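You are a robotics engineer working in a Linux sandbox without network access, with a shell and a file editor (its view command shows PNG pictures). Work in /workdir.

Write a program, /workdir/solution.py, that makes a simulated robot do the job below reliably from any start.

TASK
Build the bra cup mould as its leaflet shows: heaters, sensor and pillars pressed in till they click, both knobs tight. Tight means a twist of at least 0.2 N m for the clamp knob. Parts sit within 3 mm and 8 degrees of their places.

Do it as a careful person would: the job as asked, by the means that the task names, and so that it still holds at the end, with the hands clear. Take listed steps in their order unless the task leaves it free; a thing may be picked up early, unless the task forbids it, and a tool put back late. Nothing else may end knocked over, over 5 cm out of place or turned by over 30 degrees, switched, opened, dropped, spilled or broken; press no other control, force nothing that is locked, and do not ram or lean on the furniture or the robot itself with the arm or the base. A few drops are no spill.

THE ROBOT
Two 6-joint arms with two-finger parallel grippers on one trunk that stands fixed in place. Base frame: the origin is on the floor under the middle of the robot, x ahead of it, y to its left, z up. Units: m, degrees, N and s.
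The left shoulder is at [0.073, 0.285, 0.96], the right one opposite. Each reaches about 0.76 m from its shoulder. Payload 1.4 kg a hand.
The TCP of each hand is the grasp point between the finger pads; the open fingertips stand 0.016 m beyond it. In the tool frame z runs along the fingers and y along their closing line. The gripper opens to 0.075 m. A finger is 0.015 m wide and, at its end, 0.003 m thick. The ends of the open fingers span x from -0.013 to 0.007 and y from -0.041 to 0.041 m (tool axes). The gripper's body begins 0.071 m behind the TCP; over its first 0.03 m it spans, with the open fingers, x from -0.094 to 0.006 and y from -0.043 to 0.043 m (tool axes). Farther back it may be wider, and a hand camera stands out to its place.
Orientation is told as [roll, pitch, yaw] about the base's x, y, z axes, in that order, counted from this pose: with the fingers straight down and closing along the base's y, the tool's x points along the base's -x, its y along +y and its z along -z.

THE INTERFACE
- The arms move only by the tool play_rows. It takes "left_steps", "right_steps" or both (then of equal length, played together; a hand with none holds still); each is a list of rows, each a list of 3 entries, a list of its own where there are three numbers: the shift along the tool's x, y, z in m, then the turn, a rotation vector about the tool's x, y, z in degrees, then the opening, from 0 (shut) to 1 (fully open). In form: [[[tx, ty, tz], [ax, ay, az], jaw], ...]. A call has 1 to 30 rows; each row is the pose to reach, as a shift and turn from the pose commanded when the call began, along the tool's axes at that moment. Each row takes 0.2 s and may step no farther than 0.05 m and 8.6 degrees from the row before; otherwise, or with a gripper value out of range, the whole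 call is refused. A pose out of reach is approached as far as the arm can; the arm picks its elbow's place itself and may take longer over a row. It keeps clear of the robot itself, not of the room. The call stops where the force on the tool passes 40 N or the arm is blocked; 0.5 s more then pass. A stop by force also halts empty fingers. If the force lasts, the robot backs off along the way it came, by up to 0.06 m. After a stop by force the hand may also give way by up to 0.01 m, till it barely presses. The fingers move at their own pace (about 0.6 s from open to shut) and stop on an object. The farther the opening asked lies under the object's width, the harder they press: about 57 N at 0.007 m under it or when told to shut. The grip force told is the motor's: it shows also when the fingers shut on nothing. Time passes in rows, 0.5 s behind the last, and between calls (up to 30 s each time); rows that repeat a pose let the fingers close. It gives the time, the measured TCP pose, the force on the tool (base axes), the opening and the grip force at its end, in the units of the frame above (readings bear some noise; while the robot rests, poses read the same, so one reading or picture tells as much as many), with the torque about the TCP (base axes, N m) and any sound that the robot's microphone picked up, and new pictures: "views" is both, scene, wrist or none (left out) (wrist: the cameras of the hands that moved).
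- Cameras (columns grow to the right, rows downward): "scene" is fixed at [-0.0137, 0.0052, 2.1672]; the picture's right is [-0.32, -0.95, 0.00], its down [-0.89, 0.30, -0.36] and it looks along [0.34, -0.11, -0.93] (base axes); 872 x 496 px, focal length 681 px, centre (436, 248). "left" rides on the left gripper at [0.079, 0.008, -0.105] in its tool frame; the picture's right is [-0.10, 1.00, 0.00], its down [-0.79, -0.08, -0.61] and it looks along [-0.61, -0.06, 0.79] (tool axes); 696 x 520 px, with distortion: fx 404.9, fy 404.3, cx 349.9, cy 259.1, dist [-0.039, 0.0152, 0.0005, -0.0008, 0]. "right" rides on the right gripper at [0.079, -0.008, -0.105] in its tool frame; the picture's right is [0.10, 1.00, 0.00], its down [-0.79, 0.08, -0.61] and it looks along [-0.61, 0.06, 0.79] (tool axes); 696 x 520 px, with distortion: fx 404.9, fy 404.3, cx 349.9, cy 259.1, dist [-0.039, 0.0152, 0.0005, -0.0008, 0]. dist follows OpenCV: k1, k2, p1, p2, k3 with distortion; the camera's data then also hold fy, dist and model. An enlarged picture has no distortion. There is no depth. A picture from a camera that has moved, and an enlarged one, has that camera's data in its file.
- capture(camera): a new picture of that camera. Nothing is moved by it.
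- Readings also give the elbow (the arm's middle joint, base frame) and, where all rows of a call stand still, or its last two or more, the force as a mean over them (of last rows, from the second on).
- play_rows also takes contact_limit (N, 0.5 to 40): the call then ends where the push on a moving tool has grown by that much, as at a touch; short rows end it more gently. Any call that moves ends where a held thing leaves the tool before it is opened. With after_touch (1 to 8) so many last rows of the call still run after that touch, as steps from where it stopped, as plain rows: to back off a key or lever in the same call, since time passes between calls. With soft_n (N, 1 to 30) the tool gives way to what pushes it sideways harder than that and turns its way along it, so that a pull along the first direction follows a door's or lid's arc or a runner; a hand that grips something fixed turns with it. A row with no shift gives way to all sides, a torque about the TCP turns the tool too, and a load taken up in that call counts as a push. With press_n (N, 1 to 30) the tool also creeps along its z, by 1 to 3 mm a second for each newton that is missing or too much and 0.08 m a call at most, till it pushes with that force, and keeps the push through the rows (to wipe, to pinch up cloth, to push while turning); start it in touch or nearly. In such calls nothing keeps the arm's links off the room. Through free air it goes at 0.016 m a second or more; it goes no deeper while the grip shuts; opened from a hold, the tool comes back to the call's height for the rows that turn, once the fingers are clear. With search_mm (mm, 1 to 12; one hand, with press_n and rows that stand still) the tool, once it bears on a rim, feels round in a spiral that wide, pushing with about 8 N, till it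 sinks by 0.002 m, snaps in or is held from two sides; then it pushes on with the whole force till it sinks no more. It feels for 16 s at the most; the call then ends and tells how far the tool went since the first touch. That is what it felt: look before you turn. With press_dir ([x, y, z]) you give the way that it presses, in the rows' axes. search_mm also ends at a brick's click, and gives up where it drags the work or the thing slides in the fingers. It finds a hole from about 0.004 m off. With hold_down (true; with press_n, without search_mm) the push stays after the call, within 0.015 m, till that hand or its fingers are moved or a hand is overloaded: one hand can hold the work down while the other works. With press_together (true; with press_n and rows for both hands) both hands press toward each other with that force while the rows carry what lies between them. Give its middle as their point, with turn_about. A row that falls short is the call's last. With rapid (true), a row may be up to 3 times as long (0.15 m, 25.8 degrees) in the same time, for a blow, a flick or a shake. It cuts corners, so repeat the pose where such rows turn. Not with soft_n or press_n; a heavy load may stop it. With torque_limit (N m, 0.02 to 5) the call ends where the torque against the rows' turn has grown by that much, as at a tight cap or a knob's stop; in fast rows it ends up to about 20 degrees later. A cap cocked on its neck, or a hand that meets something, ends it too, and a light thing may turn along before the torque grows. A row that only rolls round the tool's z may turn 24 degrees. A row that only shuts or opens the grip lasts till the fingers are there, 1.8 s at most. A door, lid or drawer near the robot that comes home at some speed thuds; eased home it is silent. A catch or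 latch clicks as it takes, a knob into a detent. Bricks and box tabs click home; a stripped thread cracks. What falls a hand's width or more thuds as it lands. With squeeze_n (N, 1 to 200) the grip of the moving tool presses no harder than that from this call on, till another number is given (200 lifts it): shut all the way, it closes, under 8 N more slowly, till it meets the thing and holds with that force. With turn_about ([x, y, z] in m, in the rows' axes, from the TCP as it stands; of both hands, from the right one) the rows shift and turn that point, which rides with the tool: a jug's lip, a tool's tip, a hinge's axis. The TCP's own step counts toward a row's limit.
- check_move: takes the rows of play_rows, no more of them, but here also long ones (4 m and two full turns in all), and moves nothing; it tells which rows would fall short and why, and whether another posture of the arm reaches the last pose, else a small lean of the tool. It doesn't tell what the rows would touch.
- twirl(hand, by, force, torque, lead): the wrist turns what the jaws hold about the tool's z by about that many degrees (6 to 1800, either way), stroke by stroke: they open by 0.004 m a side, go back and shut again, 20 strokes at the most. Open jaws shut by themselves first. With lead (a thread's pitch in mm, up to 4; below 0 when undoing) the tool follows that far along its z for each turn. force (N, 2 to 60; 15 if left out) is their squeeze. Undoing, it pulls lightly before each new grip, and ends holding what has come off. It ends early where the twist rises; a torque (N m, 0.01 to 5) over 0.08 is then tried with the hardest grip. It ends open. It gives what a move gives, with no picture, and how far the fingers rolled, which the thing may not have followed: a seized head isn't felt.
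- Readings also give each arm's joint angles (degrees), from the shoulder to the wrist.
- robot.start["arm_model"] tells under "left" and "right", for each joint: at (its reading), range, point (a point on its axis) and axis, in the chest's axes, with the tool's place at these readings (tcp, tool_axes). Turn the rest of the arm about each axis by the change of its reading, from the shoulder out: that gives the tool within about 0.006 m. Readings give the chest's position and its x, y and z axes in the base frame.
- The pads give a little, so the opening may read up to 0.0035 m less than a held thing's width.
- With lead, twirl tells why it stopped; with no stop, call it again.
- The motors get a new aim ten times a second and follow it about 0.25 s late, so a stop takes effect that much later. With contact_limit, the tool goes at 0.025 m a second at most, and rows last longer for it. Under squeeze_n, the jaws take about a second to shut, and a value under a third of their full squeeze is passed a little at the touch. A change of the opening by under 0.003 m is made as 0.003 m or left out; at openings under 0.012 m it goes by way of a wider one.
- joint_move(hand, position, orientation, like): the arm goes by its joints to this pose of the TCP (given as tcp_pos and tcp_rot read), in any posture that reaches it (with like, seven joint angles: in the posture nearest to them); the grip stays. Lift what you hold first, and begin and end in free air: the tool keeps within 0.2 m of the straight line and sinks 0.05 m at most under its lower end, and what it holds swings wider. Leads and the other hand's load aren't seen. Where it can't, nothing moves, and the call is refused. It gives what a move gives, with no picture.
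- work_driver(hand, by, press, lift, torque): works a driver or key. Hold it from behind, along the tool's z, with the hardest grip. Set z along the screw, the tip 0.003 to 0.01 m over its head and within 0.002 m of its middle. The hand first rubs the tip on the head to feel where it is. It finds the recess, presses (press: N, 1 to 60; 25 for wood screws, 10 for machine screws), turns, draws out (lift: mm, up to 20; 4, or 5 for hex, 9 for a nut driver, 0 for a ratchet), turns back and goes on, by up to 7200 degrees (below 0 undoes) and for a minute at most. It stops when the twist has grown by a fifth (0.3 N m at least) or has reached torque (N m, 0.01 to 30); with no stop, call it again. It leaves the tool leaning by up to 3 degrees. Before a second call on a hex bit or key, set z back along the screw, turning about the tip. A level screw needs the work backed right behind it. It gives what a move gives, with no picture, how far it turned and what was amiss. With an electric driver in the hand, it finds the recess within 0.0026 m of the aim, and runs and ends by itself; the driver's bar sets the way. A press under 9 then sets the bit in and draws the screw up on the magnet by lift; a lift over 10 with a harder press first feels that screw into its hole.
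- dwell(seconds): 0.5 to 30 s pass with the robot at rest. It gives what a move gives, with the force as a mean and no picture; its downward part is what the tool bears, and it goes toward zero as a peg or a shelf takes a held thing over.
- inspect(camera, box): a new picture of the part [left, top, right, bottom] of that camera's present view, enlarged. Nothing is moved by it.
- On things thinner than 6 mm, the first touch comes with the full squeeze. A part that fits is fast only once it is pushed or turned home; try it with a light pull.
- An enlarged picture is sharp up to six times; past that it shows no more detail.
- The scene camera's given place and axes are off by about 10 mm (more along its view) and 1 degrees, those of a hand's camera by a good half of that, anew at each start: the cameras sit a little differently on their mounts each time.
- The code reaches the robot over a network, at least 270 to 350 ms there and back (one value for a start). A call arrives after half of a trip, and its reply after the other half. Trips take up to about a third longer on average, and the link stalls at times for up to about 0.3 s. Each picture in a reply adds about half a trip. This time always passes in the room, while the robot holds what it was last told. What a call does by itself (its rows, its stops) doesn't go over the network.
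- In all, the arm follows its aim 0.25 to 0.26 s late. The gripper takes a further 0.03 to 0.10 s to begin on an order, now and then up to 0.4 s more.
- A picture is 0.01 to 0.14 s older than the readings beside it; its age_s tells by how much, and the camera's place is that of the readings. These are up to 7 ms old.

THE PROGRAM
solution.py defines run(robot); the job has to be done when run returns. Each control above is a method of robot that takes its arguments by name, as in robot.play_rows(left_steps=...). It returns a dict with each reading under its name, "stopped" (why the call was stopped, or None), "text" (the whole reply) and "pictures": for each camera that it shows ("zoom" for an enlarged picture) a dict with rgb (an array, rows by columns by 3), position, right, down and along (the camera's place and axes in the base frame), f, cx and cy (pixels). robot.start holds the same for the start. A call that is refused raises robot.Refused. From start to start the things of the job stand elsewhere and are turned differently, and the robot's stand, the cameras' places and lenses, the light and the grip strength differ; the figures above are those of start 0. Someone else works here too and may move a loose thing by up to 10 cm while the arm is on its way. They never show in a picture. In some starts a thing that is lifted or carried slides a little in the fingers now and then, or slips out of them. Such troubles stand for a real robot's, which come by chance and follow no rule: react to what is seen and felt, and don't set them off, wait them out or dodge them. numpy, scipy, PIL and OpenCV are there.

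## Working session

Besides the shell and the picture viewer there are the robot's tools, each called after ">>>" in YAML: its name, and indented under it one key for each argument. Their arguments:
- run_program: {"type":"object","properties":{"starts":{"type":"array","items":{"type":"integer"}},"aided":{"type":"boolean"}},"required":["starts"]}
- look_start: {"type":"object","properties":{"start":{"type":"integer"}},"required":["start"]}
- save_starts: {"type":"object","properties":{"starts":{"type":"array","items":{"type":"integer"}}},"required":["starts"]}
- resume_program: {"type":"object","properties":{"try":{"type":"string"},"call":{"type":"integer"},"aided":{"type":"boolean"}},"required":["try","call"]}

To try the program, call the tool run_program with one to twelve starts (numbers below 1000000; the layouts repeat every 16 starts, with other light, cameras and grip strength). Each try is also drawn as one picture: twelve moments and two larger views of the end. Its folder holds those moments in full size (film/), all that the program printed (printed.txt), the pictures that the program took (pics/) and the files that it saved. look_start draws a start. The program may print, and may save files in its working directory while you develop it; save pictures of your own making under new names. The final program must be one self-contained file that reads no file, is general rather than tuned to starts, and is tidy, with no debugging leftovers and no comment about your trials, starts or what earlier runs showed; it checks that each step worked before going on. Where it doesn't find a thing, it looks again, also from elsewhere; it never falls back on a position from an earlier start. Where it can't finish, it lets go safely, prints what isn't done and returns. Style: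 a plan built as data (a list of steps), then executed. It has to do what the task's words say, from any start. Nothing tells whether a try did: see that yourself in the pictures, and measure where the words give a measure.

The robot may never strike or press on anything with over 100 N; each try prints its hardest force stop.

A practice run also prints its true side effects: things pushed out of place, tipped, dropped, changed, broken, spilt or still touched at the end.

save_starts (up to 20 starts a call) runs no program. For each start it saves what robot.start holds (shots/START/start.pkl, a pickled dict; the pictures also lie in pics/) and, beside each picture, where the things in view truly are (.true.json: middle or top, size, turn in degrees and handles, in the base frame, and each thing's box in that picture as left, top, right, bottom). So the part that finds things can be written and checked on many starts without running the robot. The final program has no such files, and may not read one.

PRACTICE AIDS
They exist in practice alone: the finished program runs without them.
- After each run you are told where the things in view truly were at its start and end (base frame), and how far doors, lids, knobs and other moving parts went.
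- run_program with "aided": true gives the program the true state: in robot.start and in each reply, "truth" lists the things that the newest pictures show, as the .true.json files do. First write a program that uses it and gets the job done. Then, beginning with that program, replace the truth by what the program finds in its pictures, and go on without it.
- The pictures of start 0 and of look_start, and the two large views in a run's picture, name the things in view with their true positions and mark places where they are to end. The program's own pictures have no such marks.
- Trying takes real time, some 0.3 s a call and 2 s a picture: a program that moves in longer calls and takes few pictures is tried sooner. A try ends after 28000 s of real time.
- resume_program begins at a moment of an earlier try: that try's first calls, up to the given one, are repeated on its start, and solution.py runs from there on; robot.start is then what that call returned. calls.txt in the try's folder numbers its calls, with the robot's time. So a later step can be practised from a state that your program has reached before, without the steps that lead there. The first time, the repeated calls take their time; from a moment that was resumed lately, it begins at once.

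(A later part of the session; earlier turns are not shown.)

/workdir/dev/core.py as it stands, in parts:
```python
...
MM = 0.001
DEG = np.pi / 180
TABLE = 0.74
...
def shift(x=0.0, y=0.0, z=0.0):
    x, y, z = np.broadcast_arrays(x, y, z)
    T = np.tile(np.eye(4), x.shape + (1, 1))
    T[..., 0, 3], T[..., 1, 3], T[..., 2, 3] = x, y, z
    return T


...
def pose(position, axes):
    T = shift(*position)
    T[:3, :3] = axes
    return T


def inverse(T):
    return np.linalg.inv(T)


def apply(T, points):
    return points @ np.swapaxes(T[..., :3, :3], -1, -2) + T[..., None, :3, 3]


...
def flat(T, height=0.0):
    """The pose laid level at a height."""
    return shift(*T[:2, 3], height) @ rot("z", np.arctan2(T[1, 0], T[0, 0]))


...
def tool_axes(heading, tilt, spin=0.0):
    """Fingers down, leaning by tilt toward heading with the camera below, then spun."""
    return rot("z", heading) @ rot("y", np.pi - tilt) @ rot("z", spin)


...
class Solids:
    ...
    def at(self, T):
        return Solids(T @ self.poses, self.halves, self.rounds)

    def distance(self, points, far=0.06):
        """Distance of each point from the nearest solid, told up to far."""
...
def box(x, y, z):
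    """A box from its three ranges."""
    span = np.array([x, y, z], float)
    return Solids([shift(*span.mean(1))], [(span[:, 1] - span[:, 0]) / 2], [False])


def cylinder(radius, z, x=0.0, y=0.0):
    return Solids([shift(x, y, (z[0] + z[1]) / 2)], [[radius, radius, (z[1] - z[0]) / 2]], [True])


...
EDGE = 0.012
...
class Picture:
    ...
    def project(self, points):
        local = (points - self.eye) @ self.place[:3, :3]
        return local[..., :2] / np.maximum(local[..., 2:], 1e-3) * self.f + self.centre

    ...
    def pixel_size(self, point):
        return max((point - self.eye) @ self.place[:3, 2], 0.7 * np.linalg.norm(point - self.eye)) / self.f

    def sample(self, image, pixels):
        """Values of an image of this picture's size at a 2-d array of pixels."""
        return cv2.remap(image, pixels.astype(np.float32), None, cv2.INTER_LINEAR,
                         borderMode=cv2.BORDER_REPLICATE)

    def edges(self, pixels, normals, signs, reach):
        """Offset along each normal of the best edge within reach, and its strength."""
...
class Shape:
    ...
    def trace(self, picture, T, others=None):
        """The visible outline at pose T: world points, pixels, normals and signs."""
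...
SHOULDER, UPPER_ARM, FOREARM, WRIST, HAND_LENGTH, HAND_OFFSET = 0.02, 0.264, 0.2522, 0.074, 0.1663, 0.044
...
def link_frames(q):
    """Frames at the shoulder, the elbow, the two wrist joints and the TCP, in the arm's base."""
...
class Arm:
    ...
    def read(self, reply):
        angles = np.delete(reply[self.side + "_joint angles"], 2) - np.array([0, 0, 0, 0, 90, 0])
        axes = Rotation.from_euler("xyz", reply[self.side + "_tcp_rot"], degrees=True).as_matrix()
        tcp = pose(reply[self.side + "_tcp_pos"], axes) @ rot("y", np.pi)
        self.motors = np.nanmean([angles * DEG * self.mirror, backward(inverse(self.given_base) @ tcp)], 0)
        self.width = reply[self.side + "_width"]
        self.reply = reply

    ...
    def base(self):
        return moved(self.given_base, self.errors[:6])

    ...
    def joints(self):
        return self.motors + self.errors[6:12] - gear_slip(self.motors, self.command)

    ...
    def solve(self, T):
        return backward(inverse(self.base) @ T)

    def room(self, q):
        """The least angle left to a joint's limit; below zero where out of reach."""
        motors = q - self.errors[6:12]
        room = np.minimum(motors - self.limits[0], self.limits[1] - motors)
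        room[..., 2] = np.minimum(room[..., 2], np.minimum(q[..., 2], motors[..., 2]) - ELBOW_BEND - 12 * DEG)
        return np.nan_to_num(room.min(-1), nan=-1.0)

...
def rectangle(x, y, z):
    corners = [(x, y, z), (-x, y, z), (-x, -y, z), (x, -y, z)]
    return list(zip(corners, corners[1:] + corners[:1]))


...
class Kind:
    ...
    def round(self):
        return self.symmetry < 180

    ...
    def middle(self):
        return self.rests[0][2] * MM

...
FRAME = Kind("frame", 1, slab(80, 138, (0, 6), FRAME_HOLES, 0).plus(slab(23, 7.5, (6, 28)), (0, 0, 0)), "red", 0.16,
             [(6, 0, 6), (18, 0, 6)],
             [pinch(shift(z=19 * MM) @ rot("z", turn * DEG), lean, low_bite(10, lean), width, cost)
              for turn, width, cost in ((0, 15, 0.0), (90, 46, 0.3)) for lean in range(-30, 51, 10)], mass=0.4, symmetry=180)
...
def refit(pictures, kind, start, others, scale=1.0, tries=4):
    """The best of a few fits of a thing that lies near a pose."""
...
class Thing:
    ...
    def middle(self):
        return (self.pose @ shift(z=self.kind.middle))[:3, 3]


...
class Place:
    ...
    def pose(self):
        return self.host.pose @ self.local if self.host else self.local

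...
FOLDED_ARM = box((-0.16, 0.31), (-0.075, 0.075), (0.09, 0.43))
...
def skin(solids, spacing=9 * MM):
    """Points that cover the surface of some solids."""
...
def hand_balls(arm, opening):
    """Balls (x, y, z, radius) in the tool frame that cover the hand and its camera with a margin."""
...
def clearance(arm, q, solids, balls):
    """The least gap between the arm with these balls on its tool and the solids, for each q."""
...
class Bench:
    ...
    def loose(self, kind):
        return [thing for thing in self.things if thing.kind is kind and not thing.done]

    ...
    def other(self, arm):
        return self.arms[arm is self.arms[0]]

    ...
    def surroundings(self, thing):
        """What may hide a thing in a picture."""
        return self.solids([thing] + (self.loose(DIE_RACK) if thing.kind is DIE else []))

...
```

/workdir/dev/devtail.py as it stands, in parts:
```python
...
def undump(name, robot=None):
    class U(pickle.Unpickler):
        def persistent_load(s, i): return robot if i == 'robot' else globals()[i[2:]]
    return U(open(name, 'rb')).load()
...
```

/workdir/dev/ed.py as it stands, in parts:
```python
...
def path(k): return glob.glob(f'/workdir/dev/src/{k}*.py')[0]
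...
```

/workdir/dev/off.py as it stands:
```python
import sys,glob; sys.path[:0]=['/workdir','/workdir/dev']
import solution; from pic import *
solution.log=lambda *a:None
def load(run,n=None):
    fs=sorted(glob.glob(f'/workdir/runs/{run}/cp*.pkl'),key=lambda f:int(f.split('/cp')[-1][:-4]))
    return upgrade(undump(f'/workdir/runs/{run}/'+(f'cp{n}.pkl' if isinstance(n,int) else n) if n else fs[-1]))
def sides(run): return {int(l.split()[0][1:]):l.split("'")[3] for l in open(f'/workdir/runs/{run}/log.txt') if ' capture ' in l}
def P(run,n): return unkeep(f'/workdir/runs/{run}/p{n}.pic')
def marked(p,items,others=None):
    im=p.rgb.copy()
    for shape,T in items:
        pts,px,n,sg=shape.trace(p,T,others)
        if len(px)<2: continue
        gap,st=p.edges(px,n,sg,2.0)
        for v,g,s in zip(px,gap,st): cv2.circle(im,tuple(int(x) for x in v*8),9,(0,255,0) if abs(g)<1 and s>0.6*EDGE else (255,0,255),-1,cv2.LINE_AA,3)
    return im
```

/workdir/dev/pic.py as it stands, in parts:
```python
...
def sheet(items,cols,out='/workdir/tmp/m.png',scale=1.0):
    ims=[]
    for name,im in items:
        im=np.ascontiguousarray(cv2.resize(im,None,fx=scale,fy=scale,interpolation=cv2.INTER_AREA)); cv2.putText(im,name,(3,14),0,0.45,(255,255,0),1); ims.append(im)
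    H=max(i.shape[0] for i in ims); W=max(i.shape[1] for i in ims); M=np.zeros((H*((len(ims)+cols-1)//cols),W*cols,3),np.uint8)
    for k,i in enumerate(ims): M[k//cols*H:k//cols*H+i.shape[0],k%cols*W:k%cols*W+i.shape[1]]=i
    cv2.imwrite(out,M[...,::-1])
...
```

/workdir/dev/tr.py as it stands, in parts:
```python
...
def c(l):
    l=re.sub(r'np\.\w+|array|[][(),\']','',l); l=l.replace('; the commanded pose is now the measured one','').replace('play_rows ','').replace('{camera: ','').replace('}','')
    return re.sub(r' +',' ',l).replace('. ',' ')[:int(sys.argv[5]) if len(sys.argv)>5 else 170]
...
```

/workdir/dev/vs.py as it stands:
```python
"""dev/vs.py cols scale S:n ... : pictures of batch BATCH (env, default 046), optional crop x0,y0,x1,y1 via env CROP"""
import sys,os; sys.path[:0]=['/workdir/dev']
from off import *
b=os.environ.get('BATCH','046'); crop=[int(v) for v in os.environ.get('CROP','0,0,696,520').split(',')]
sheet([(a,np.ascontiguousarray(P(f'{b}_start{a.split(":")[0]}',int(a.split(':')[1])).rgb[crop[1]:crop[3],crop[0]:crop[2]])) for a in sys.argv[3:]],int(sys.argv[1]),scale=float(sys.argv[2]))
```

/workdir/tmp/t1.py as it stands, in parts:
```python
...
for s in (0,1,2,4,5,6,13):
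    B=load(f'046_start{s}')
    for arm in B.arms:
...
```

```bash
cd /workdir; sed -n '820,856p;888,922p' runs/046_start2/log.txt | sed 's/play_rows //; s/; the commanded pose is now the measured one//' | cut -c1-200; python3 dev/sum.py 046_start2 340 400 | cut -c1-220; cat dev/gone.py
```

```text
peck 0 [-1.   1.8 -9.9] drift [0. 0.]
   #576 t1259.8 r n3 p[0.6482, -0.012, 0.8187] F[-2.7, -1.6, 6.2] w0.0109 g57.9 
   #577 t1262.7 r n9 p[0.6489, -0.0127, 0.8187] F[-3.5, -2.5, 1.5] w0.0109 g58.2 
press 12  None [646.6  -8.  813.3]
   #578 t1266.3 r n12 p[0.6499, -0.013, 0.8176] F[2.7, 1.3, 4.9] w0.0109 g58.1 
press 18  None [648.4 -10.1 812.2]
   #579 t1269.1 r n15 p[0.6497, -0.0117, 0.8177] F[-2.4, -2.5, -1.6] w0.0109 g58.5 stopped in row 10 (right hand): the arm was blocked
press 23  stopped in row 10 (right hand): the arm was blocked [646.6  -7.4 810.6]
   #580 t1271.9 r n17 p[0.6494, -0.0105, 0.8159] F[-7.3, -4.3, 5.3] w0.0109 g58.1 stopped in row 10 (right hand): the arm was blocked
press 27  stopped in row 10 (right hand): the arm was blocked [646.6  -6.7 808.6]
put pillar height -2.6 heard 
   #581 t1273.0 r n1 p[0.6507, -0.011, 0.8174] F[-0.1, -0.2, 1.2] w0.0109 g58.4 
   #582 t1274.3 r n1 p[0.6444, -0.0143, 0.8101] F[0.2, 0.1, 0.4] w0.0279 g0.1 
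   #583 t1276.6 r n7 p[0.5943, -0.0331, 0.8296] F[2.0, 1.5, -0.5] w0.0279 g0.0 
   #584 capture {'camera': 'right'}
host plate 0.71 371 [-2.6 -0.1 -2.1 -0.4  0.2 -0.6]
sits pillar 0.61 95 [ 0.1 -0.1  0.3] 0.3
   #585 t1278.4 joint_move r n0 p[0.5943, -0.0339, 0.8288] F[0.0, -0.2, 0.5] w0.0279 g0.0 
   #586 t1283.7 r n22 p[0.3715, -0.274, 1.055] F[-0.7, 0.7, -0.8] w0.0279 g0.0 
   #587 t1286.2 r n8 p[0.2515, -0.3074, 1.0802] F[-0.2, 1.4, 1.2] w0.0279 g0.0 
   #588 t1292.1 l n24 p[0.5898, 0.0934, 0.9743] F[-2.3, 1.2, -1.3] w0.0 g44.9 
   #589 t1295.0 l n10 p[0.6375, -0.0172, 0.8794] F[-3.8, 1.4, -0.2] w0.0 g44.7 
   #590 capture {'camera': 'left'}
host plate 0.58 460 [ 1.   2.8  1.5  0.1  0.1 -0.3]
   #591 t1296.7 l n1 p[0.6418, -0.0153, 0.8697] F[-1.1, 1.0, 0.3] w0.0 g44.8 
   #592 t1297.8 l n1 p[0.6431, -0.0093, 0.8577] F[-0.3, 0.2, 1.2] w0.0 g44.3 
   #593 t1298.8 l n1 p[0.6413, -0.012, 0.8593] F[-1.7, 1.6, -0.7] w0.0 g44.5 
   #594 t1300.0 l n1 p[0.6456, -0.0101, 0.86] F[-4.5, 1.7, 0.6] w0.0 g44.2 
   #595 t1301.2 l n2 p[0.6456, -0.0099, 0.8501] F[1.0, -1.2, 4.6] w0.0 g44.7 
   #596 t1304.1 l n10 p[0.647, -0.0108, 0.8505] F[-2.7, 0.8, 4.6] w0.0 g44.4 
press 16  None [646.   -2.7 840.4]
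   #597 t1306.8 l n15 p[0.6439, -0.0045, 0.8332] F[-4.3, 2.9, 2.6] w0.0 g44.5 heard: snap | stopped in row 9 (left hand): the arm was blocked (hand on something outside)
press 24 snap stopped in row 9 (left hand): the arm was blocked (hand on something outside) [642.6   6.  820.4]
pressed pillar True [ -0.8   6.1 -22.7   1.4   1.3   1.1]
   #598 t1307.8 l n1 p[0.6486, -0.0056, 0.8481] F[-2.7, 2.1, 0.2] w0.0 g44.6 
   #599 t1309.3 l n3 p[0.6451, -0.0105, 0.8802] F[3.4, -1.5, -0.8] w0.0 g44.8 
CHECKPOINT 599
peck 0 [-3.1 -0.5 -9.9] drift [0. 0.]
   #620 t1355.0 r n3 p[0.6479, -0.2548, 0.8192] F[1.9, 0.3, 6.5] w0.0109 g58.1 
peck 0 [-1.3  0.2 -8.5] drift [0. 0.]
   #621 t1356.7 r n4 p[0.6494, -0.2556, 0.8184] F[-0.4, 0.5, 5.9] w0.0109 g58.2 
   #622 t1359.4 r n9 p[0.6496, -0.2566, 0.8195] F[2.1, 1.1, 2.3] w0.0109 g57.9 
press 12  None [ 649.4 -254.   817.6]
   #623 t1362.1 r n9 p[0.6493, -0.2548, 0.8184] F[-1.1, 0.5, 2.2] w0.0105 g57.4 
press 18  None [ 649.3 -251.8  816.9]
   #624 t1366.0 r n15 p[0.65, -0.2546, 0.8162] F[-0.3, 0.0, 4.0] w0.0105 g57.8 
press 23  None [ 650.  -251.3  813.8]
   #625 t1369.8 r n15 p[0.6502, -0.2541, 0.8164] F[1.8, -0.9, 3.5] w0.0105 g58.1 
press 27  None [ 650.2 -251.3  814.5]
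put pillar height 0.8 heard 
   #626 t1370.9 r n1 p[0.651, -0.2563, 0.8178] F[3.2, -0.7, -1.4] w0.0105 g57.8 
   #627 t1372.2 r n1 p[0.6512, -0.2555, 0.8176] F[1.2, -0.5, -0.6] w0.0275 g0.0 
   #628 t1374.5 r n7 p[0.6179, -0.2664, 0.8612] F[2.4, 1.4, 0.6] w0.0275 g0.2 
   #629 capture {'camera': 'right'}
host plate 0.75 371 [ 1.2 -2.1  1.4  0.1 -0.1 -0.5]
sits pillar 0.67 103 [-0.1  0.5 -0.1] 0.2
   #630 t1377.7 r n8 p[0.6467, -0.2568, 0.8761] F[-3.5, -0.6, -0.4] w0.0 g44.3 
   #631 capture {'camera': 'right'}
host plate 0.7 305 [-0.4  2.6 -0.8 -0.1  0.   0.3]
   #632 t1379.5 r n2 p[0.6515, -0.2522, 0.8646] F[0.4, -0.2, 1.0] w0.0 g44.5 
   #633 t1380.6 r n1 p[0.6497, -0.254, 0.8554] F[1.4, 0.5, 0.8] w0.0 g44.9 
   #634 t1381.7 r n1 p[0.6503, -0.253, 0.8551] F[3.8, 0.3, -0.4] w0.0 g44.6 
   #635 t1382.7 r n1 p[0.6486, -0.2548, 0.8557] F[2.0, 0.6, -0.7] w0.0 g44.5 
   #636 t1384.0 r n2 p[0.6411, -0.2538, 0.8457] F[2.0, 0.2, 2.9] w0.0 g44.1 
   #637 t1386.8 r n9 p[0.6398, -0.2542, 0.8451] F[0.6, 0.3, 3.4] w0.0 g44.7 
press 16  None [ 640.  -251.4  843.5]
   #638 t1389.3 r n14 p[0.5882, -0.2593, 0.7807] F[1.1, 1.2, 0.2] w0.0 g0.1 heard: snap | stopped in row 8 (right hand): the force on the tool passed its limit at 40 N (the readings are from after the
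press 24 snap stopped in row 8 (right hand): the force on the tool passed its limit at 40 N (the readings are from after the stop) [ 587.4 -254.2  777.7]
pressed pillar True [-59.8  -4.1 -68.8  -1.3  14.8   0.1]
   #639 t1390.3 r n1 p[0.5866, -0.258, 0.78] F[-1.2, -0.5, 2.8] w0.0 g0.1 
   #640 t1392.8 r n8 p[0.6406, -0.2492, 0.8686] F[-1.4, 0.2, -2.4] w0.0 g0.1 
CHECKPOINT 640
 put0.6 
#352 heater r tilt40 H0.66 h0.8 pecks 4 p12 p18 p23 p27 put-6.8 snap
#389 heater r tilt0 H0.71 put0.0 
"""crops of the pictures at which a thing was said to be gone"""
import sys; sys.path[:0]=['/workdir/dev']
from off import *
import os,re
ims=[]
for run in sys.argv[2:]:
    for l in open(f'/workdir/runs/{run}/log.txt'):
        m=re.match(r'TROUBLE (\d+) .*the (\w+) is not (where it was|in its seat)',l)
        if not m or not re.match(sys.argv[1],m[2]): continue
        n=int(m[1]); B=undump(f'/workdir/runs/{run}/end{n}.pkl'); ts=[t for t in B.things if t.lost and t.kind.name==m[2]]
        if not ts or not os.path.exists(f'/workdir/runs/{run}/p{n}.pic'): continue
        t=ts[0]; p=P(run,n); u=p.project(t.middle[None])[0]
        k=110/(max(.035,t.kind.size,t.kind.length*.6)/p.pixel_size(t.middle)); M=np.array([[k,0,110-k*u[0]],[0,k,110-k*u[1]]])
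        im=cv2.warpAffine(p.rgb,M,(220,220),flags=cv2.INTER_CUBIC)
        for v in t.kind.shape.trace(p,t.pose,B.surroundings(t))[1]: cv2.circle(im,tuple(int(x) for x in (M@[*v,1])*8),6,(0,255,0),-1,cv2.LINE_AA,3)
        ims.append((f'{run[9:]} #{n} {m[2]} {t.merit:.2f}',im))
sheet(ims[:48],8)
```

```bash
cd /workdir; python3 dev/gone.py 'heater|sensor|spring|pillar|die|frame' 046_start0 046_start1 046_start2 046_start4 046_start5 046_start6 046_start13
```

```text
(no output)
```

View /workdir/tmp/m.png

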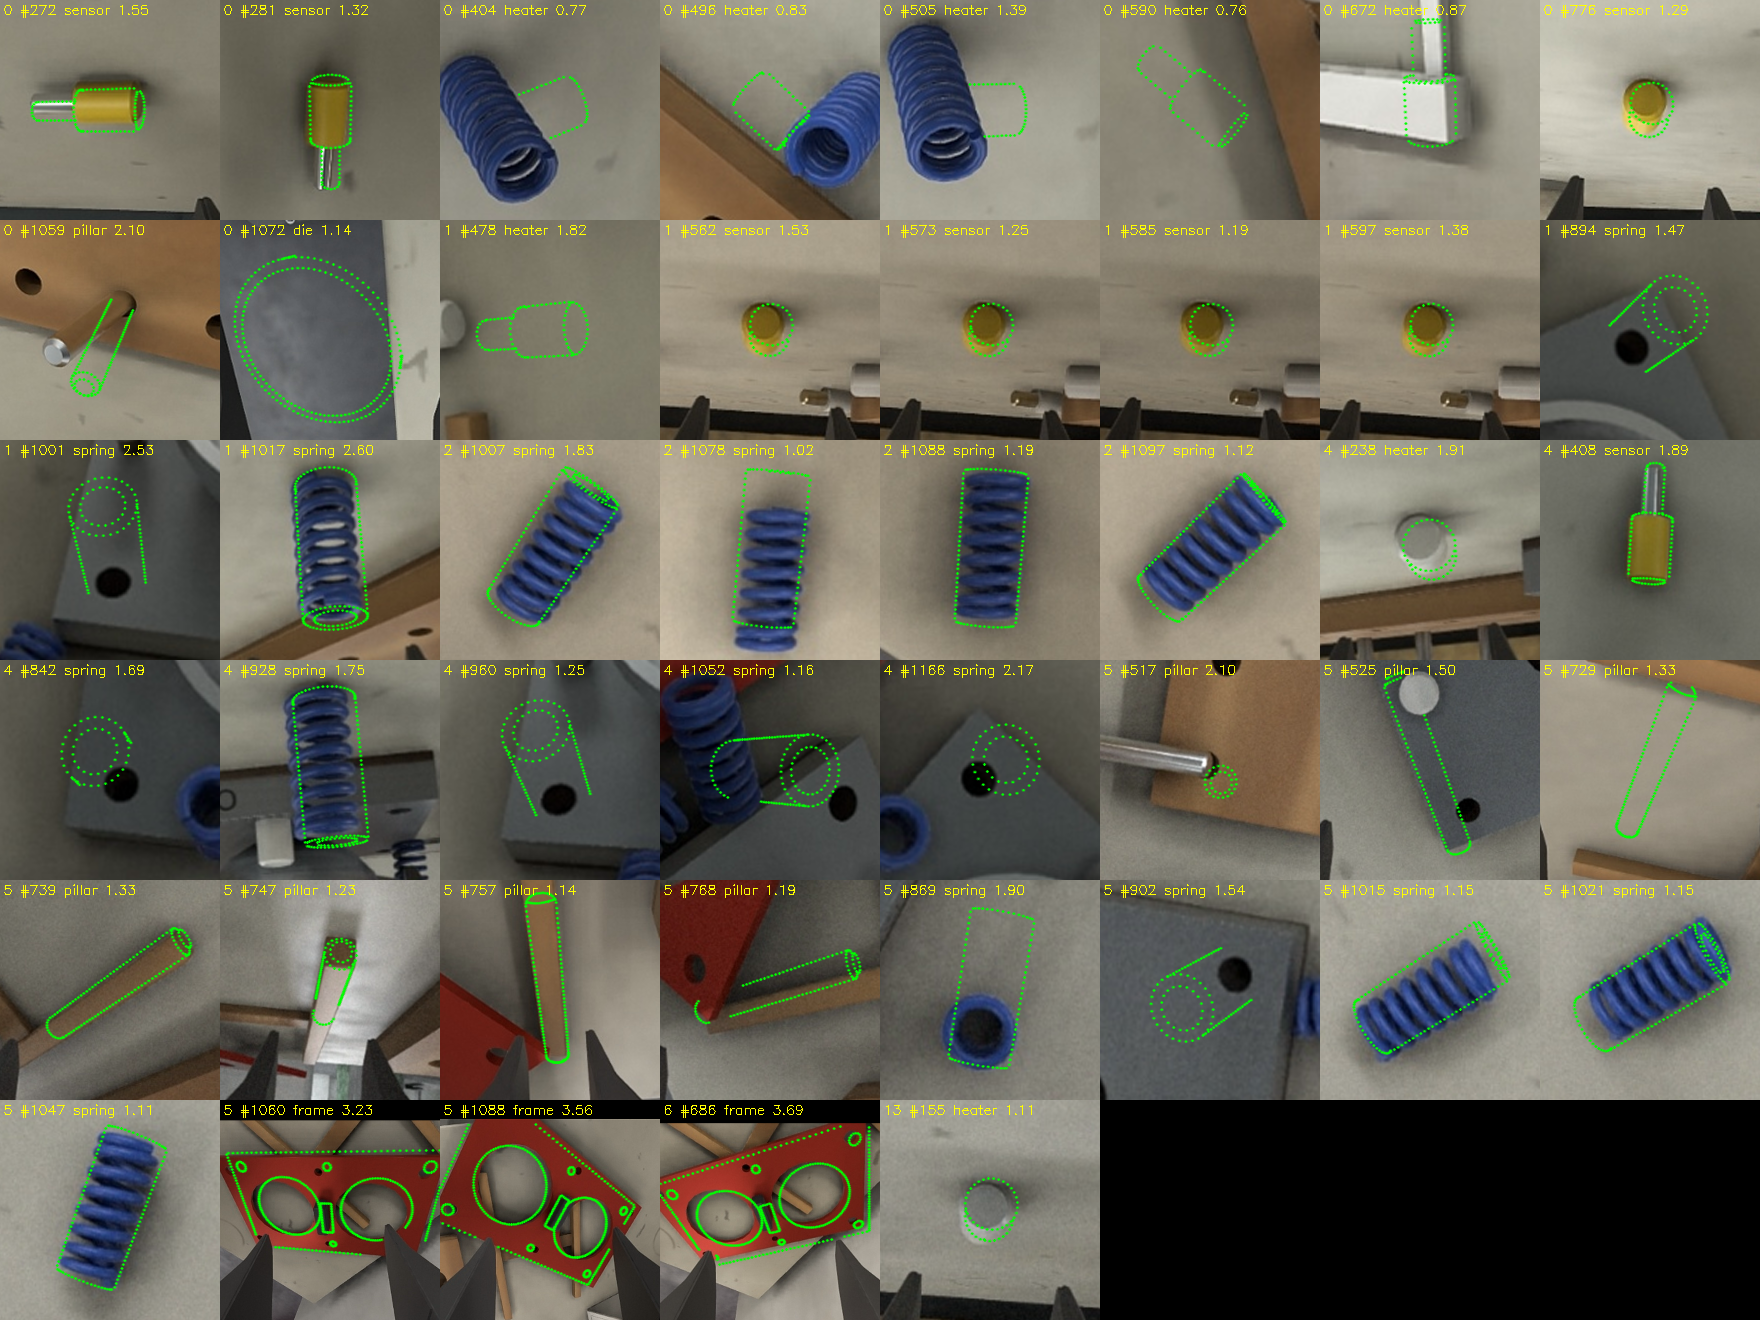

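```bash
cd /workdir; cat > tmp/t2.py <<'EOF'
import sys; sys.path[:0]=['/workdir/dev']
from off import *
ims=[]
for s,n,name in ((0,272,'sensor'),(0,281,'sensor'),(4,408,'sensor'),(0,776,'sensor'),(1,562,'sensor'),(4,238,'heater'),(13,155,'heater'),(2,1088,'spring')):
    run=f'046_start{s}'; B=undump(f'/workdir/runs/{run}/end{n}.pkl'); t=[t for t in B.things if t.lost and t.kind.name==name][0]; p=P(run,n)
    f=refit([p],t.kind,t.pose,B.surroundings(t),tries=8); u=p.project(t.middle[None])[0]
    k=220/(.026/p.pixel_size(t.middle)); M=np.array([[k,0,220-k*u[0]],[0,k,220-k*u[1]]])
    im=cv2.warpAffine(p.rgb,M,(440,440),flags=cv2.INTER_CUBIC)
    pts,px,nn,sg=t.kind.shape.trace(p,f.pose); gap,st=p.edges(px,nn,sg,2.0)
    for v,g,q in zip(px,gap,st): cv2.circle(im,tuple(int(x) for x in (M@[*v,1])*8),14,(0,255,0) if abs(g)<1 and q>.6*EDGE else (255,0,255) if q>.6*EDGE else (0,0,255),-1,cv2.LINE_AA,3)
    ims.append((f'{s} {n} {f.support:.2f} {p.pixel_size(t.middle)/MM:.2f}',im))
sheet(ims,4)
EOF
python3 tmp/t2.py
```

```text
(no output)
```

View /workdir/tmp/m.png

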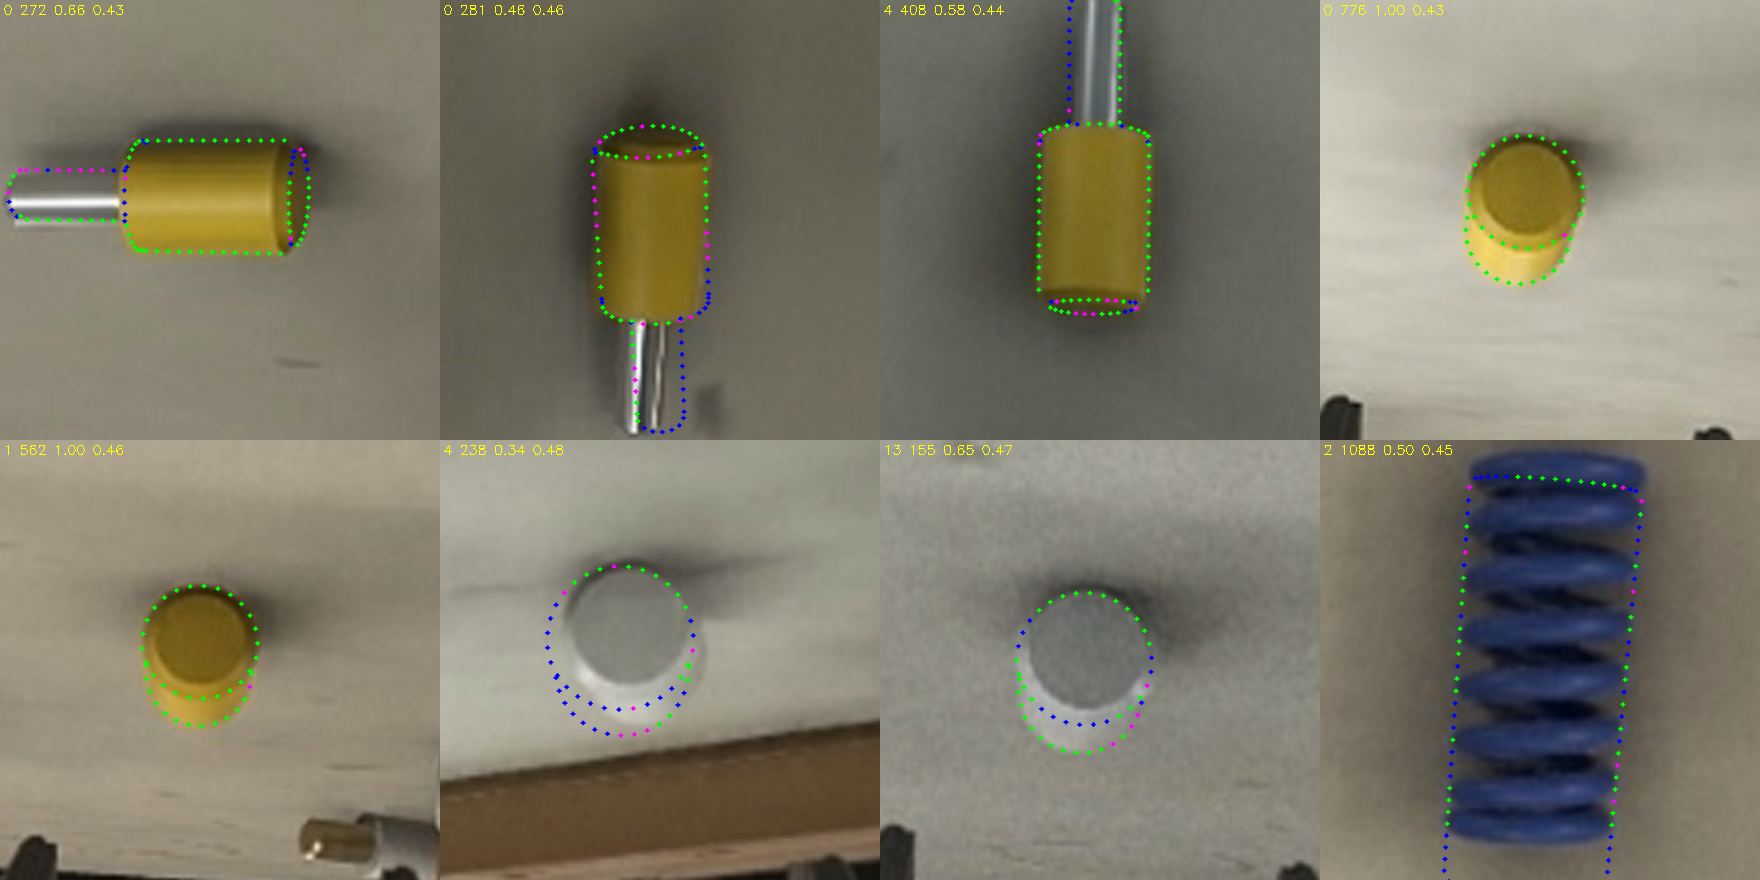

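```bash
cd /workdir; grep -n -E "recheck frame|seize frame|put frame|held frame|TROUBLE.*frame" runs/046_start5/log.txt runs/046_start6/log.txt | cut -c6-150 | head -50; python3 dev/vs.py 3 0.85 5:1057 5:1060 5:1088 6:642 6:686 13:740 2>&1 | tail -1;  ls runs/046_start5/p10[5-9]*.pic runs/046_start6/p6[3-9]*.pic runs/046_start13/p7[2-4]*.pic | xargs -n1 basename | paste -sd' '
```

```text
046_start5/log.txt:1011:recheck frame 0.88 0.88 384 [ 1.8  1.3 -1.1 -0.8 -1.9 -0.2]
046_start5/log.txt:1014:recheck frame 0.7 0.92 447 [-0.8 -0.3 -0.9  0.1  0.2 -0.2]
046_start5/log.txt:1018:seize frame left miss [-1.  -0.1  0.4 -0.3  0.1 -0.1] tilt 34
046_start5/log.txt:1024:held frame 0.79 376 [ 1.3  0.3  0.2  0.1  0.2 -0. ]
046_start5/log.txt:1029:put frame height 10.2 heard 
046_start5/log.txt:1508:recheck frame 0.39 0.4 404 [ 4.5 -2.4 -0.2 -2.7  2.  -0.7]
046_start5/log.txt:1509:TROUBLE 1060 fit frame 1 of 1 : the frame is not where it was @ fit_part>move>carry>approach
046_start5/log.txt:1517:recheck frame 0.95 0.95 431 [-0.1 -0.2  0.7  0.2  0.   0.1]
046_start5/log.txt:1520:recheck frame 0.8 0.92 418 [ 0.3 -0.3 -0.7 -0.2  0.1 -0. ]
046_start5/log.txt:1526:seize frame left miss [-1.7 -0.2 -1.4  0.2 -0.1  0. ] tilt 33
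046_start5/log.txt:1532:held frame 0.86 360 [ 0.5  0.3  0.1 -0.2 -0.3 -0. ]
046_start5/log.txt:1537:put frame height 11.1 heard 
046_start5/log.txt:1545:recheck frame 0.49 0.48 420 [ 2.9 -0.5  5.3 -2.9  4.5 -0.6]
046_start5/log.txt:1546:TROUBLE 1088 fit frame 1 of 1 : the frame is not where it was @ fit_part>move>carry>approach
046_start5/log.txt:1554:recheck frame 0.85 0.85 402 [ 0.4  0.8  1.4  0.   0.2 -0. ]
046_start5/log.txt:1557:recheck frame 0.77 0.85 363 [ 0.1 -0.6 -1.4 -0.1 -0.  -0.1]
046_start5/log.txt:1560:seize frame left miss [-1.4 -1.   0.3 -0.2 -0.4  0.2] tilt 40
046_start5/log.txt:1563:TROUBLE 1100 fit frame 1 of 1 : the left arm finds no free way @ fit_part>move>carry>put>bring>travel>steer
046_start5/log.txt:1566:held frame 0.78 298 [ 1.9  0.3 -1.6  0.1  0.1 -0.2]
046_start5/log.txt:1569:held frame 0.78 297 [ 0.  0. -0.  0. -0.  0.]
046_start5/log.txt:1574:put frame height 10.6 heard 
046_start5/log.txt:1584:recheck frame 0.49 0.53 412 [ 1.8 -2.3  3.  -4.2  4.3  0.5]
046_start5/log.txt:1589:recheck frame 0.65 0.87 449 [ 1.1  1.2  8.3  4.1 -4.4 -0.3]
046_start5/log.txt:1593:recheck frame 0.76 0.85 452 [-0.8 -1.   0.4  0.4 -0.1  0.2]
046_start5/log.txt:1598:seize frame left miss [ 2.1 -1.  -1.7  0.1  0.4 -0.3] tilt 20
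046_start5/log.txt:1603:held frame 0.84 369 [ 1.4  0.4  0.  -0.1  0.1  0.3]
046_start5/log.txt:1608:put frame height 11.4 heard 
046_start5/log.txt:1616:recheck frame 0.65 0.65 395 [ 0.1 -0.6  9.6  1.2  1.3 -0.2]
046_start5/log.txt:1620:recheck frame 0.77 0.83 336 [ 0.3 -0.2  2.8 -1.  -1.5  0. ]
046_start5/log.txt:1623:seize frame left miss [ 0.1 -0.2  0.8 -0.3 -0.  -0.1] tilt 30
046_start5/log.txt:1628:held frame 0.74 281 [1.2 0.2 0.9 0.4 0.1 0.1]
046_start5/log.txt:1633:put frame height 11.3 heard 
046_start5/log.txt:1641:recheck frame 0.88 0.87 427 [ 0.7  0.9 10.9  0.5  3.8  0.1]
046_start5/log.txt:1645:recheck frame 0.83 0.93 393 [ 0.5 -0.3 -1.  -0.3 -0.  -0.1]
046_start5/log.txt:1648:seize frame left miss [-0.4 -0.5 -0.5 -0.   0.3  0.2] tilt 46
046_start5/log.txt:1653:TROUBLE 1165 fit frame 1 of 1 : the left arm was stopped: out of reach @ fit_part>move>carry>put>bring>travel>steer>follo
046_start5/log.txt:1656:held frame 0.88 253 [ 1.7  0.4 -1.2 -0.2 -0.1 -0. ]
046_start5/log.txt:1660:held frame 0.91 251 [-0.1  0.   0.2 -0.   0.1 -0. ]
046_start5/log.txt:1663:put frame height 2.1 heard 
046_start5/log.txt:1674:recheck frame 0.91 0.91 388 [-0.9  2.3 -1.4 -0.4 -0.2  0.1]
046_start5/log.txt:1677:recheck frame 0.74 0.79 320 [-0.1  0.4  2.5  0.5  0.1 -0. ]
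046_start5/log.txt:1681:seize frame right miss [-0.  -1.   0.2  0.1  0.   0. ] tilt 0
046_start5/log.txt:1687:held frame 0.58 238 [-0.7 -0.2  1.7 -0.4 -0.4  0. ]
046_start5/log.txt:1689:TROUBLE 1191 fit frame 1 of 1 : the plate is not where it was @ fit_part>move>carry>put>bring>take_aim
046_start5/log.txt:1692:held frame 0.51 238 [ 0.1  0.3 -0.1  0.4  0.  -0. ]
046_start5/log.txt:1696:held frame 0.59 234 [-0.4  0.   0.1  0.3 -0.9  1.1]
046_start5/log.txt:1699:put frame height 1.3 heard 
046_start6/log.txt:943:recheck frame 0.81 0.81 444 [-0.2  1.5  0.8 -0.7  0.4  0. ]
046_start6/log.txt:946:recheck frame 0.83 0.85 459 [ 0.1 -0.3 -0.1  0.2 -0.  -0. ]
046_start6/log.txt:951:seize frame left miss [ 1.9  0.6  2.  -0.3  0.   0.1] tilt 20
FileNotFoundError: [Errno 2] No such file or directory: '/workdir/runs/046_start5/p1057.pic'
p725.pic p728.pic p73.pic p730.pic p740.pic p742.pic p745.pic p747.pic p749.pic p1051.pic p1053.pic p1055.pic p106.pic p1060.pic p1064.pic p1066.pic p1068.pic p1078.pic p108.pic p1088.pic p1092.pic p1094.pic p1096.pic p638.pic p64.pic p642.pic p644.pic p655.pic p657.pic p659.pic p66.pic p666.pic p668.pic p672.pic p682.pic p684.pic p686.pic p690.pic p692.pic p694.pic
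```

```bash
cd /workdir; cat > tmp/t3.py <<'EOF'
import sys; sys.path[:0]=['/workdir/dev']
from off import *
import os
ims=[]
for s in (0,1,2,4,5,6,13):
    run=f'046_start{s}'; cps=sorted(int(f[2:-4]) for f in os.listdir(f'/workdir/runs/{run}') if f.startswith('cp')); B=load(run,cps[1])
    f=B.loose(FRAME)[0]; print(s,(f.pose[:3,3]/MM).round(), f.merit)
    x,y=np.meshgrid(np.arange(-.2,.2,.001),np.arange(-.2,.2,.001)); pts=apply(flat(f.pose,TABLE+.012),np.stack([x,y,0*x],-1).reshape(-1,3)).reshape(400,400,3)
    ns=sorted(int(g[1:-4]) for g in os.listdir(f'/workdir/runs/{run}') if g.endswith('.pic'))
    for sel in ([n for n in ns if n<=cps[1]],[n for n in ns if n>ns[-1]-330] if s in(4,5) else []):
        best=(0,None)
        for n in sel:
            j,ff,c,place,scr=undump(f'/workdir/runs/{run}/p{n}.pic'); d=f.middle-place[:3,3]
            loc=(pts[::20,::20]-place[:3,3])@place[:3,:3]; u=loc[...,:2]/loc[...,2:]*ff+c
            sc=np.mean((loc[...,2]>0)&(u[...,0]>0)&(u[...,0]<696)&(u[...,1]>0)&(u[...,1]<400))*(-d[2]/np.linalg.norm(d))
            if sc>best[0]: best=(sc,n)
        if best[1]:
            p=P(run,best[1]); im=p.sample(p.rgb,p.project(pts)); cv2.rectangle(im,(120,62),(280,338),(0,255,0),1); ims.append((f'{s} {best[1]}',im))
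sheet(ims,5,scale=.9)
EOF
python3 tmp/t3.py
```

```text
0 [539. 134. 750.] 3.9308683987908877
1 [600. 419. 753.] 3.493322964685581
2 [728. 235. 747.] 3.4773494033998986
4 [647. 277. 751.] 3.679979273883566
5 [561. 218. 753.] 3.234106504074051
6 [567. 372. 751.] 3.558630421034506
13 [455. 263. 752.] 3.6288241862701245
```

View /workdir/tmp/m.png

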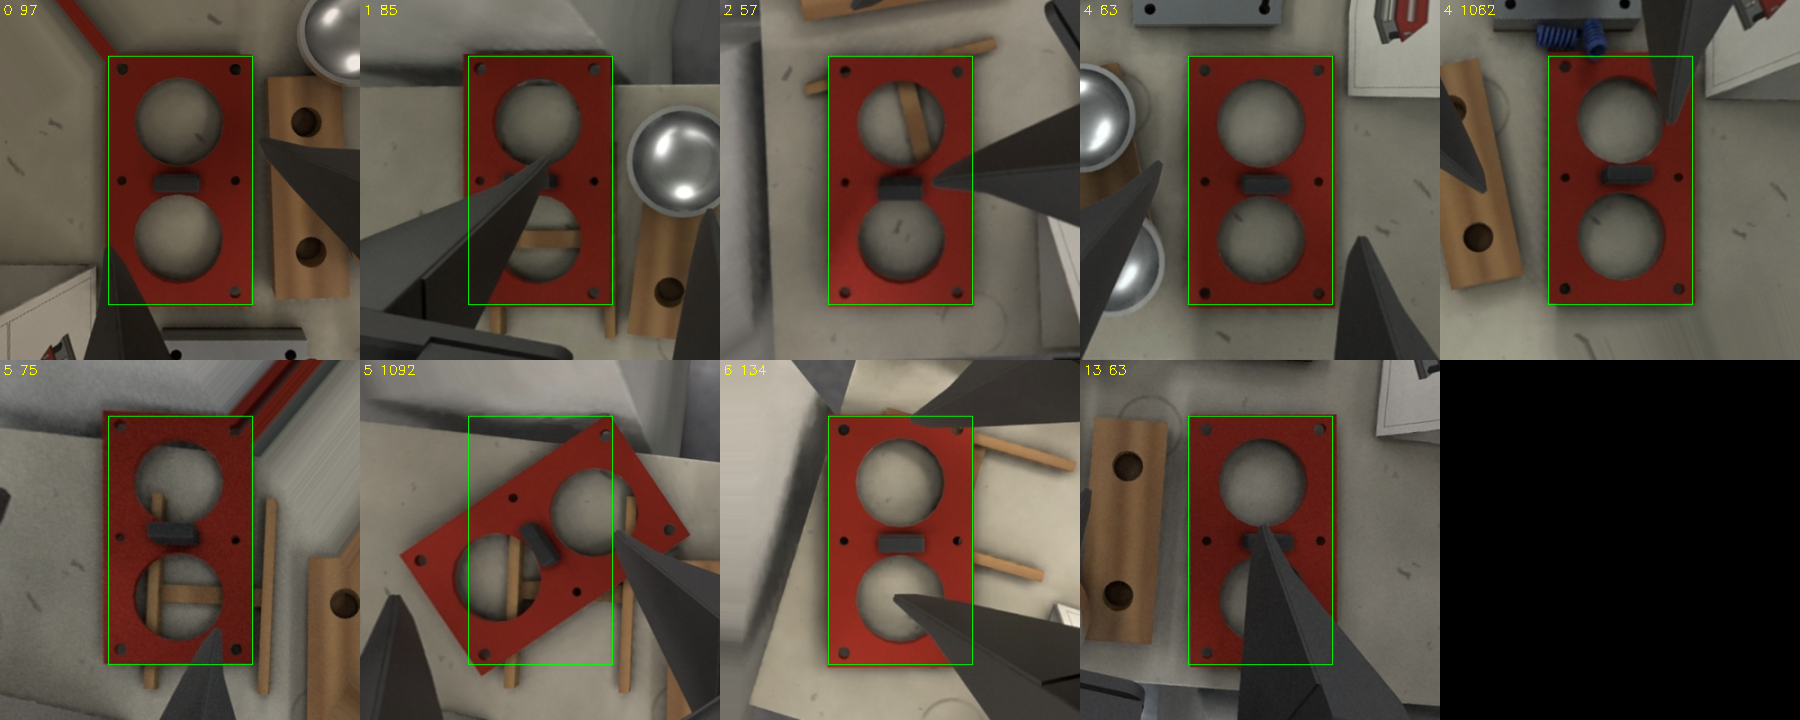

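```bash
cd /workdir; cat > tmp/t4.py <<'EOF'
import sys; sys.path[:0]=['/workdir/dev']
from off import *
def links(arm,q):
    sh,el,pi,ya,tcp=(arm.given_base@T for T in link_frames(q))
    return {'up':cylinder(.04,(0,UPPER_ARM)).at(sh),'fore':cylinder(.04,(-.04,FOREARM)).at(el),'wrist':cylinder(.04,(-.04,WRIST+.04)).at(pi),
      'body':box((-.094,.018),(-.05,.05),(-.166,-.066)).at(tcp),'cam':box((.06,.095),(-.02,.02),(-.135,-.095)).at(tcp),'fing':box((-.05,.012),(-.05,.05),(-.066,.016)).at(tcp)}
for s,n,k in ((5,797,0),(5,1165,1),(1,1025,1)):
    B=undump(f'/workdir/runs/046_start{s}/end{n}.pkl'); a=B.arms[k]; o=B.other(a)
    A,O=links(a,a.motors),links(o,o.motors)
    d=sorted((round(O[j].distance(skin(A[i]),.3).min()/MM),i,j) for i in A for j in O)
    print(s,n,(a.motors/DEG).round(),d[:4], 'mine',clearance(a,a.joints[None],FOLDED_ARM.at(o.given_base),hand_balls(a,.05)).round(3))
B=load('046_start6')
for tcp in ((.19,.38,1.12),(.17,.4,1.13),(.16,.42,1.12),(.2,.42,1.14)):
  for arm in B.arms:
    for px,py in ((.42,-.08),(.48,-.19),(.6,-.13),(.6,.03)):
        p=np.array([tcp[0],-arm.sign*tcp[1],tcp[2]]); d=np.array([px,py,.79])-p
        tilt=np.arctan2(np.hypot(*d[:2])+.06,-d[2]+.05)-20*DEG
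        T=shift(*p)@tool_axes(np.arctan2(d[1],d[0]),tilt); q=arm.solve(T); cam=T@arm.mount
        l=apply(inverse(cam),np.array([[px,py,.79]]))[0]
        print(tcp,arm.side[0],px,py,(q/DEG).round(),'room',round(float(arm.room(q[None])[0]/DEG)),'pix',(l[:2]/l[2]*405+[350,259]).round(),'dist',l[2].round(2), 'elbow',(arm.base@link_frames(q)[1])[:3,3].round(2))
EOF
python3 tmp/t4.py; grep -h -A3 inspect runs/015_start13/log.txt | head -5; python3 - <<'EOF'
import glob,json
from PIL import Image
for f in glob.glob('/workdir/runs/015_start13/pics/*zoom*.png')[:2]: print(Image.open(f).size, open(f[:-3]+'json').read()[:400])
EOF
```

```text
5 797 [ 70.  45.  68.  35.   4. -69.] [(21, 'body', 'fing'), (45, 'wrist', 'fing'), (64, 'body', 'body'), (81, 'fing', 'fing')] mine [0.03]
5 1165 [-65.  60.  58.   9.  19.  18.] [(45, 'body', 'fing'), (55, 'wrist', 'fing'), (84, 'fore', 'fing'), (116, 'wrist', 'body')] mine [0.03]
1 1025 [-67.  55.  58.  36. -30.  59.] [(41, 'body', 'fing'), (44, 'wrist', 'fing'), (83, 'fore', 'fing'), (84, 'wrist', 'body')] mine [0.03]
(0.19, 0.38, 1.12) r 0.42 -0.08 [ -47.  -14.   82.  117.  -28. -100.] room -30 pix [338. 157.] dist 0.61 elbow [ 0.03 -0.27  1.21]
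(0.19, 0.38, 1.12) r 0.48 -0.19 [-44. -18.  85. 108. -26. -76.] room -21 pix [339. 156.] dist 0.58 elbow [ 0.01 -0.25  1.21]
(0.19, 0.38, 1.12) r 0.6 -0.13 [-53. -20.  87. 109. -34. -84.] room -22 pix [337. 158.] dist 0.69 elbow [ 0.02 -0.24  1.21]
(0.19, 0.38, 1.12) r 0.6 0.03 [ -58.  -14.   85.  119.  -38. -106.] room -32 pix [337. 158.] dist 0.77 elbow [ 0.03 -0.26  1.21]
(0.19, 0.38, 1.12) l 0.42 -0.08 [ 54.  -8.  81. 126.  32. 123.] room -39 pix [363. 155.] dist 0.71 elbow [0.05 0.28 1.22]
(0.19, 0.38, 1.12) l 0.48 -0.19 [ 58.  -6.  82. 129.  34. 128.] room -42 pix [364. 155.] dist 0.82 elbow [0.05 0.29 1.22]
(0.19, 0.38, 1.12) l 0.6 -0.13 [ 61. -10.  84. 125.  38. 118.] room -38 pix [364. 155.] dist 0.83 elbow [0.05 0.27 1.22]
(0.19, 0.38, 1.12) l 0.6 0.03 [ 58. -16.  86. 116.  37. 100.] room -29 pix [363. 155.] dist 0.73 elbow [0.03 0.25 1.21]
(0.17, 0.4, 1.13) r 0.42 -0.08 [ -58.  -10.   77.  124.  -28. -113.] room -37 pix [338. 156.] dist 0.63 elbow [ 0.04 -0.28  1.22]
(0.17, 0.4, 1.13) r 0.48 -0.19 [-57. -15.  80. 116. -28. -91.] room -29 pix [338. 156.] dist 0.61 elbow [ 0.03 -0.26  1.21]
(0.17, 0.4, 1.13) r 0.6 -0.13 [-65. -15.  82. 119. -35. -99.] room -31 pix [337. 158.] dist 0.71 elbow [ 0.04 -0.26  1.21]
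(0.17, 0.4, 1.13) r 0.6 0.03 [ -68.  -10.   80.  127.  -36. -118.] room -40 pix [336. 158.] dist 0.8 elbow [ 0.05 -0.28  1.22]
(0.17, 0.4, 1.13) l 0.42 -0.08 [ 63.  -5.  76. 133.  29. 132.] room -46 pix [363. 154.] dist 0.74 elbow [0.06 0.29 1.22]
(0.17, 0.4, 1.13) l 0.48 -0.19 [ 67.  -3.  77. 136.  31. 137.] room -48 pix [364. 154.] dist 0.85 elbow [0.06 0.3  1.22]
(0.17, 0.4, 1.13) l 0.6 -0.13 [ 70.  -6.  79. 132.  35. 128.] room -45 pix [364. 154.] dist 0.86 elbow [0.06 0.29 1.22]
(0.17, 0.4, 1.13) l 0.6 0.03 [ 68. -11.  80. 125.  35. 113.] room -38 pix [363. 154.] dist 0.76 elbow [0.05 0.27 1.22]
(0.16, 0.42, 1.12) r 0.42 -0.08 [ -66.   -8.   79.  126.  -27. -122.] room -38 pix [338. 158.] dist 0.65 elbow [ 0.05 -0.29  1.22]
(0.16, 0.42, 1.12) r 0.48 -0.19 [ -66.  -12.   82.  118.  -29. -103.] room -30 pix [338. 157.] dist 0.62 elbow [ 0.04 -0.27  1.21]
(0.16, 0.42, 1.12) r 0.6 -0.13 [ -73.  -12.   83.  121.  -35. -110.] room -33 pix [337. 159.] dist 0.73 elbow [ 0.05 -0.27  1.22]
(0.16, 0.42, 1.12) r 0.6 0.03 [ -74.   -6.   81.  129.  -34. -127.] room -41 pix [336. 158.] dist 0.81 elbow [ 0.05 -0.29  1.22]
(0.16, 0.42, 1.12) l 0.42 -0.08 [ 70.  -2.  77. 133.  27. 139.] room -46 pix [363. 155.] dist 0.76 elbow [0.06 0.31 1.22]
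(0.16, 0.42, 1.12) l 0.48 -0.19 [ 72.   0.  77. 136.  29. 143.] room -49 pix [364. 155.] dist 0.86 elbow [0.07 0.32 1.22]
(0.16, 0.42, 1.12) l 0.6 -0.13 [ 75.  -3.  80. 133.  33. 135.] room -45 pix [364. 155.] dist 0.88 elbow [0.06 0.3  1.22]
(0.16, 0.42, 1.12) l 0.6 0.03 [ 75.  -7.  81. 126.  34. 122.] room -39 pix [363. 155.] dist 0.78 elbow [0.06 0.28 1.22]
(0.2, 0.42, 1.14) r 0.42 -0.08 [ -53.   -1.   67.  126.  -27. -112.] room -38 pix [338. 156.] dist 0.64 elbow [ 0.07 -0.31  1.22]
(0.2, 0.42, 1.14) r 0.48 -0.19 [-51.  -6.  70. 117. -26. -90.] room -29 pix [338. 154.] dist 0.61 elbow [ 0.05 -0.29  1.22]
(0.2, 0.42, 1.14) r 0.6 -0.13 [-58.  -7.  73. 117. -34. -94.] room -30 pix [337. 157.] dist 0.71 elbow [ 0.05 -0.29  1.22]
(0.2, 0.42, 1.14) r 0.6 0.03 [ -61.   -2.   70.  127.  -36. -114.] room -39 pix [337. 157.] dist 0.8 elbow [ 0.06 -0.31  1.22]
(0.2, 0.42, 1.14) l 0.42 -0.08 [ 58.   4.  64. 134.  29. 130.] room -47 pix [363. 154.] dist 0.75 elbow [0.08 0.33 1.22]
(0.2, 0.42, 1.14) l 0.48 -0.19 [ 61.   6.  65. 137.  32. 134.] room -50 pix [364. 154.] dist 0.86 elbow [0.08 0.34 1.22]
(0.2, 0.42, 1.14) l 0.6 -0.13 [ 63.   2.  68. 132.  36. 124.] room -45 pix [364. 154.] dist 0.86 elbow [0.07 0.32 1.22]
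(0.2, 0.42, 1.14) l 0.6 0.03 [ 61.  -3.  70. 124.  35. 109.] room -37 pix [363. 154.] dist 0.76 elbow [0.06 0.3  1.22]
   #75 inspect {'camera': 'right', 'box': [193.7027526752846, 60.05131368216907, 499.38436864675236, 288.43413021257606]}
pillar [ 0.9 -0.4 -0.3 -0.2  0.2  0. ] 0.8466666666666667
   #76 t200.2 play_rows r n2 p[0.5214, -0.3302, 0.8383] F[-1.6, 0.8, 0.7] w0.0302 g0.0  
   #77 t201.2 play_rows r n1 p[0.5245, -0.3344, 0.8292] F[-1.8, 0.6, -0.1] w0.0302 g0.1  
--
```

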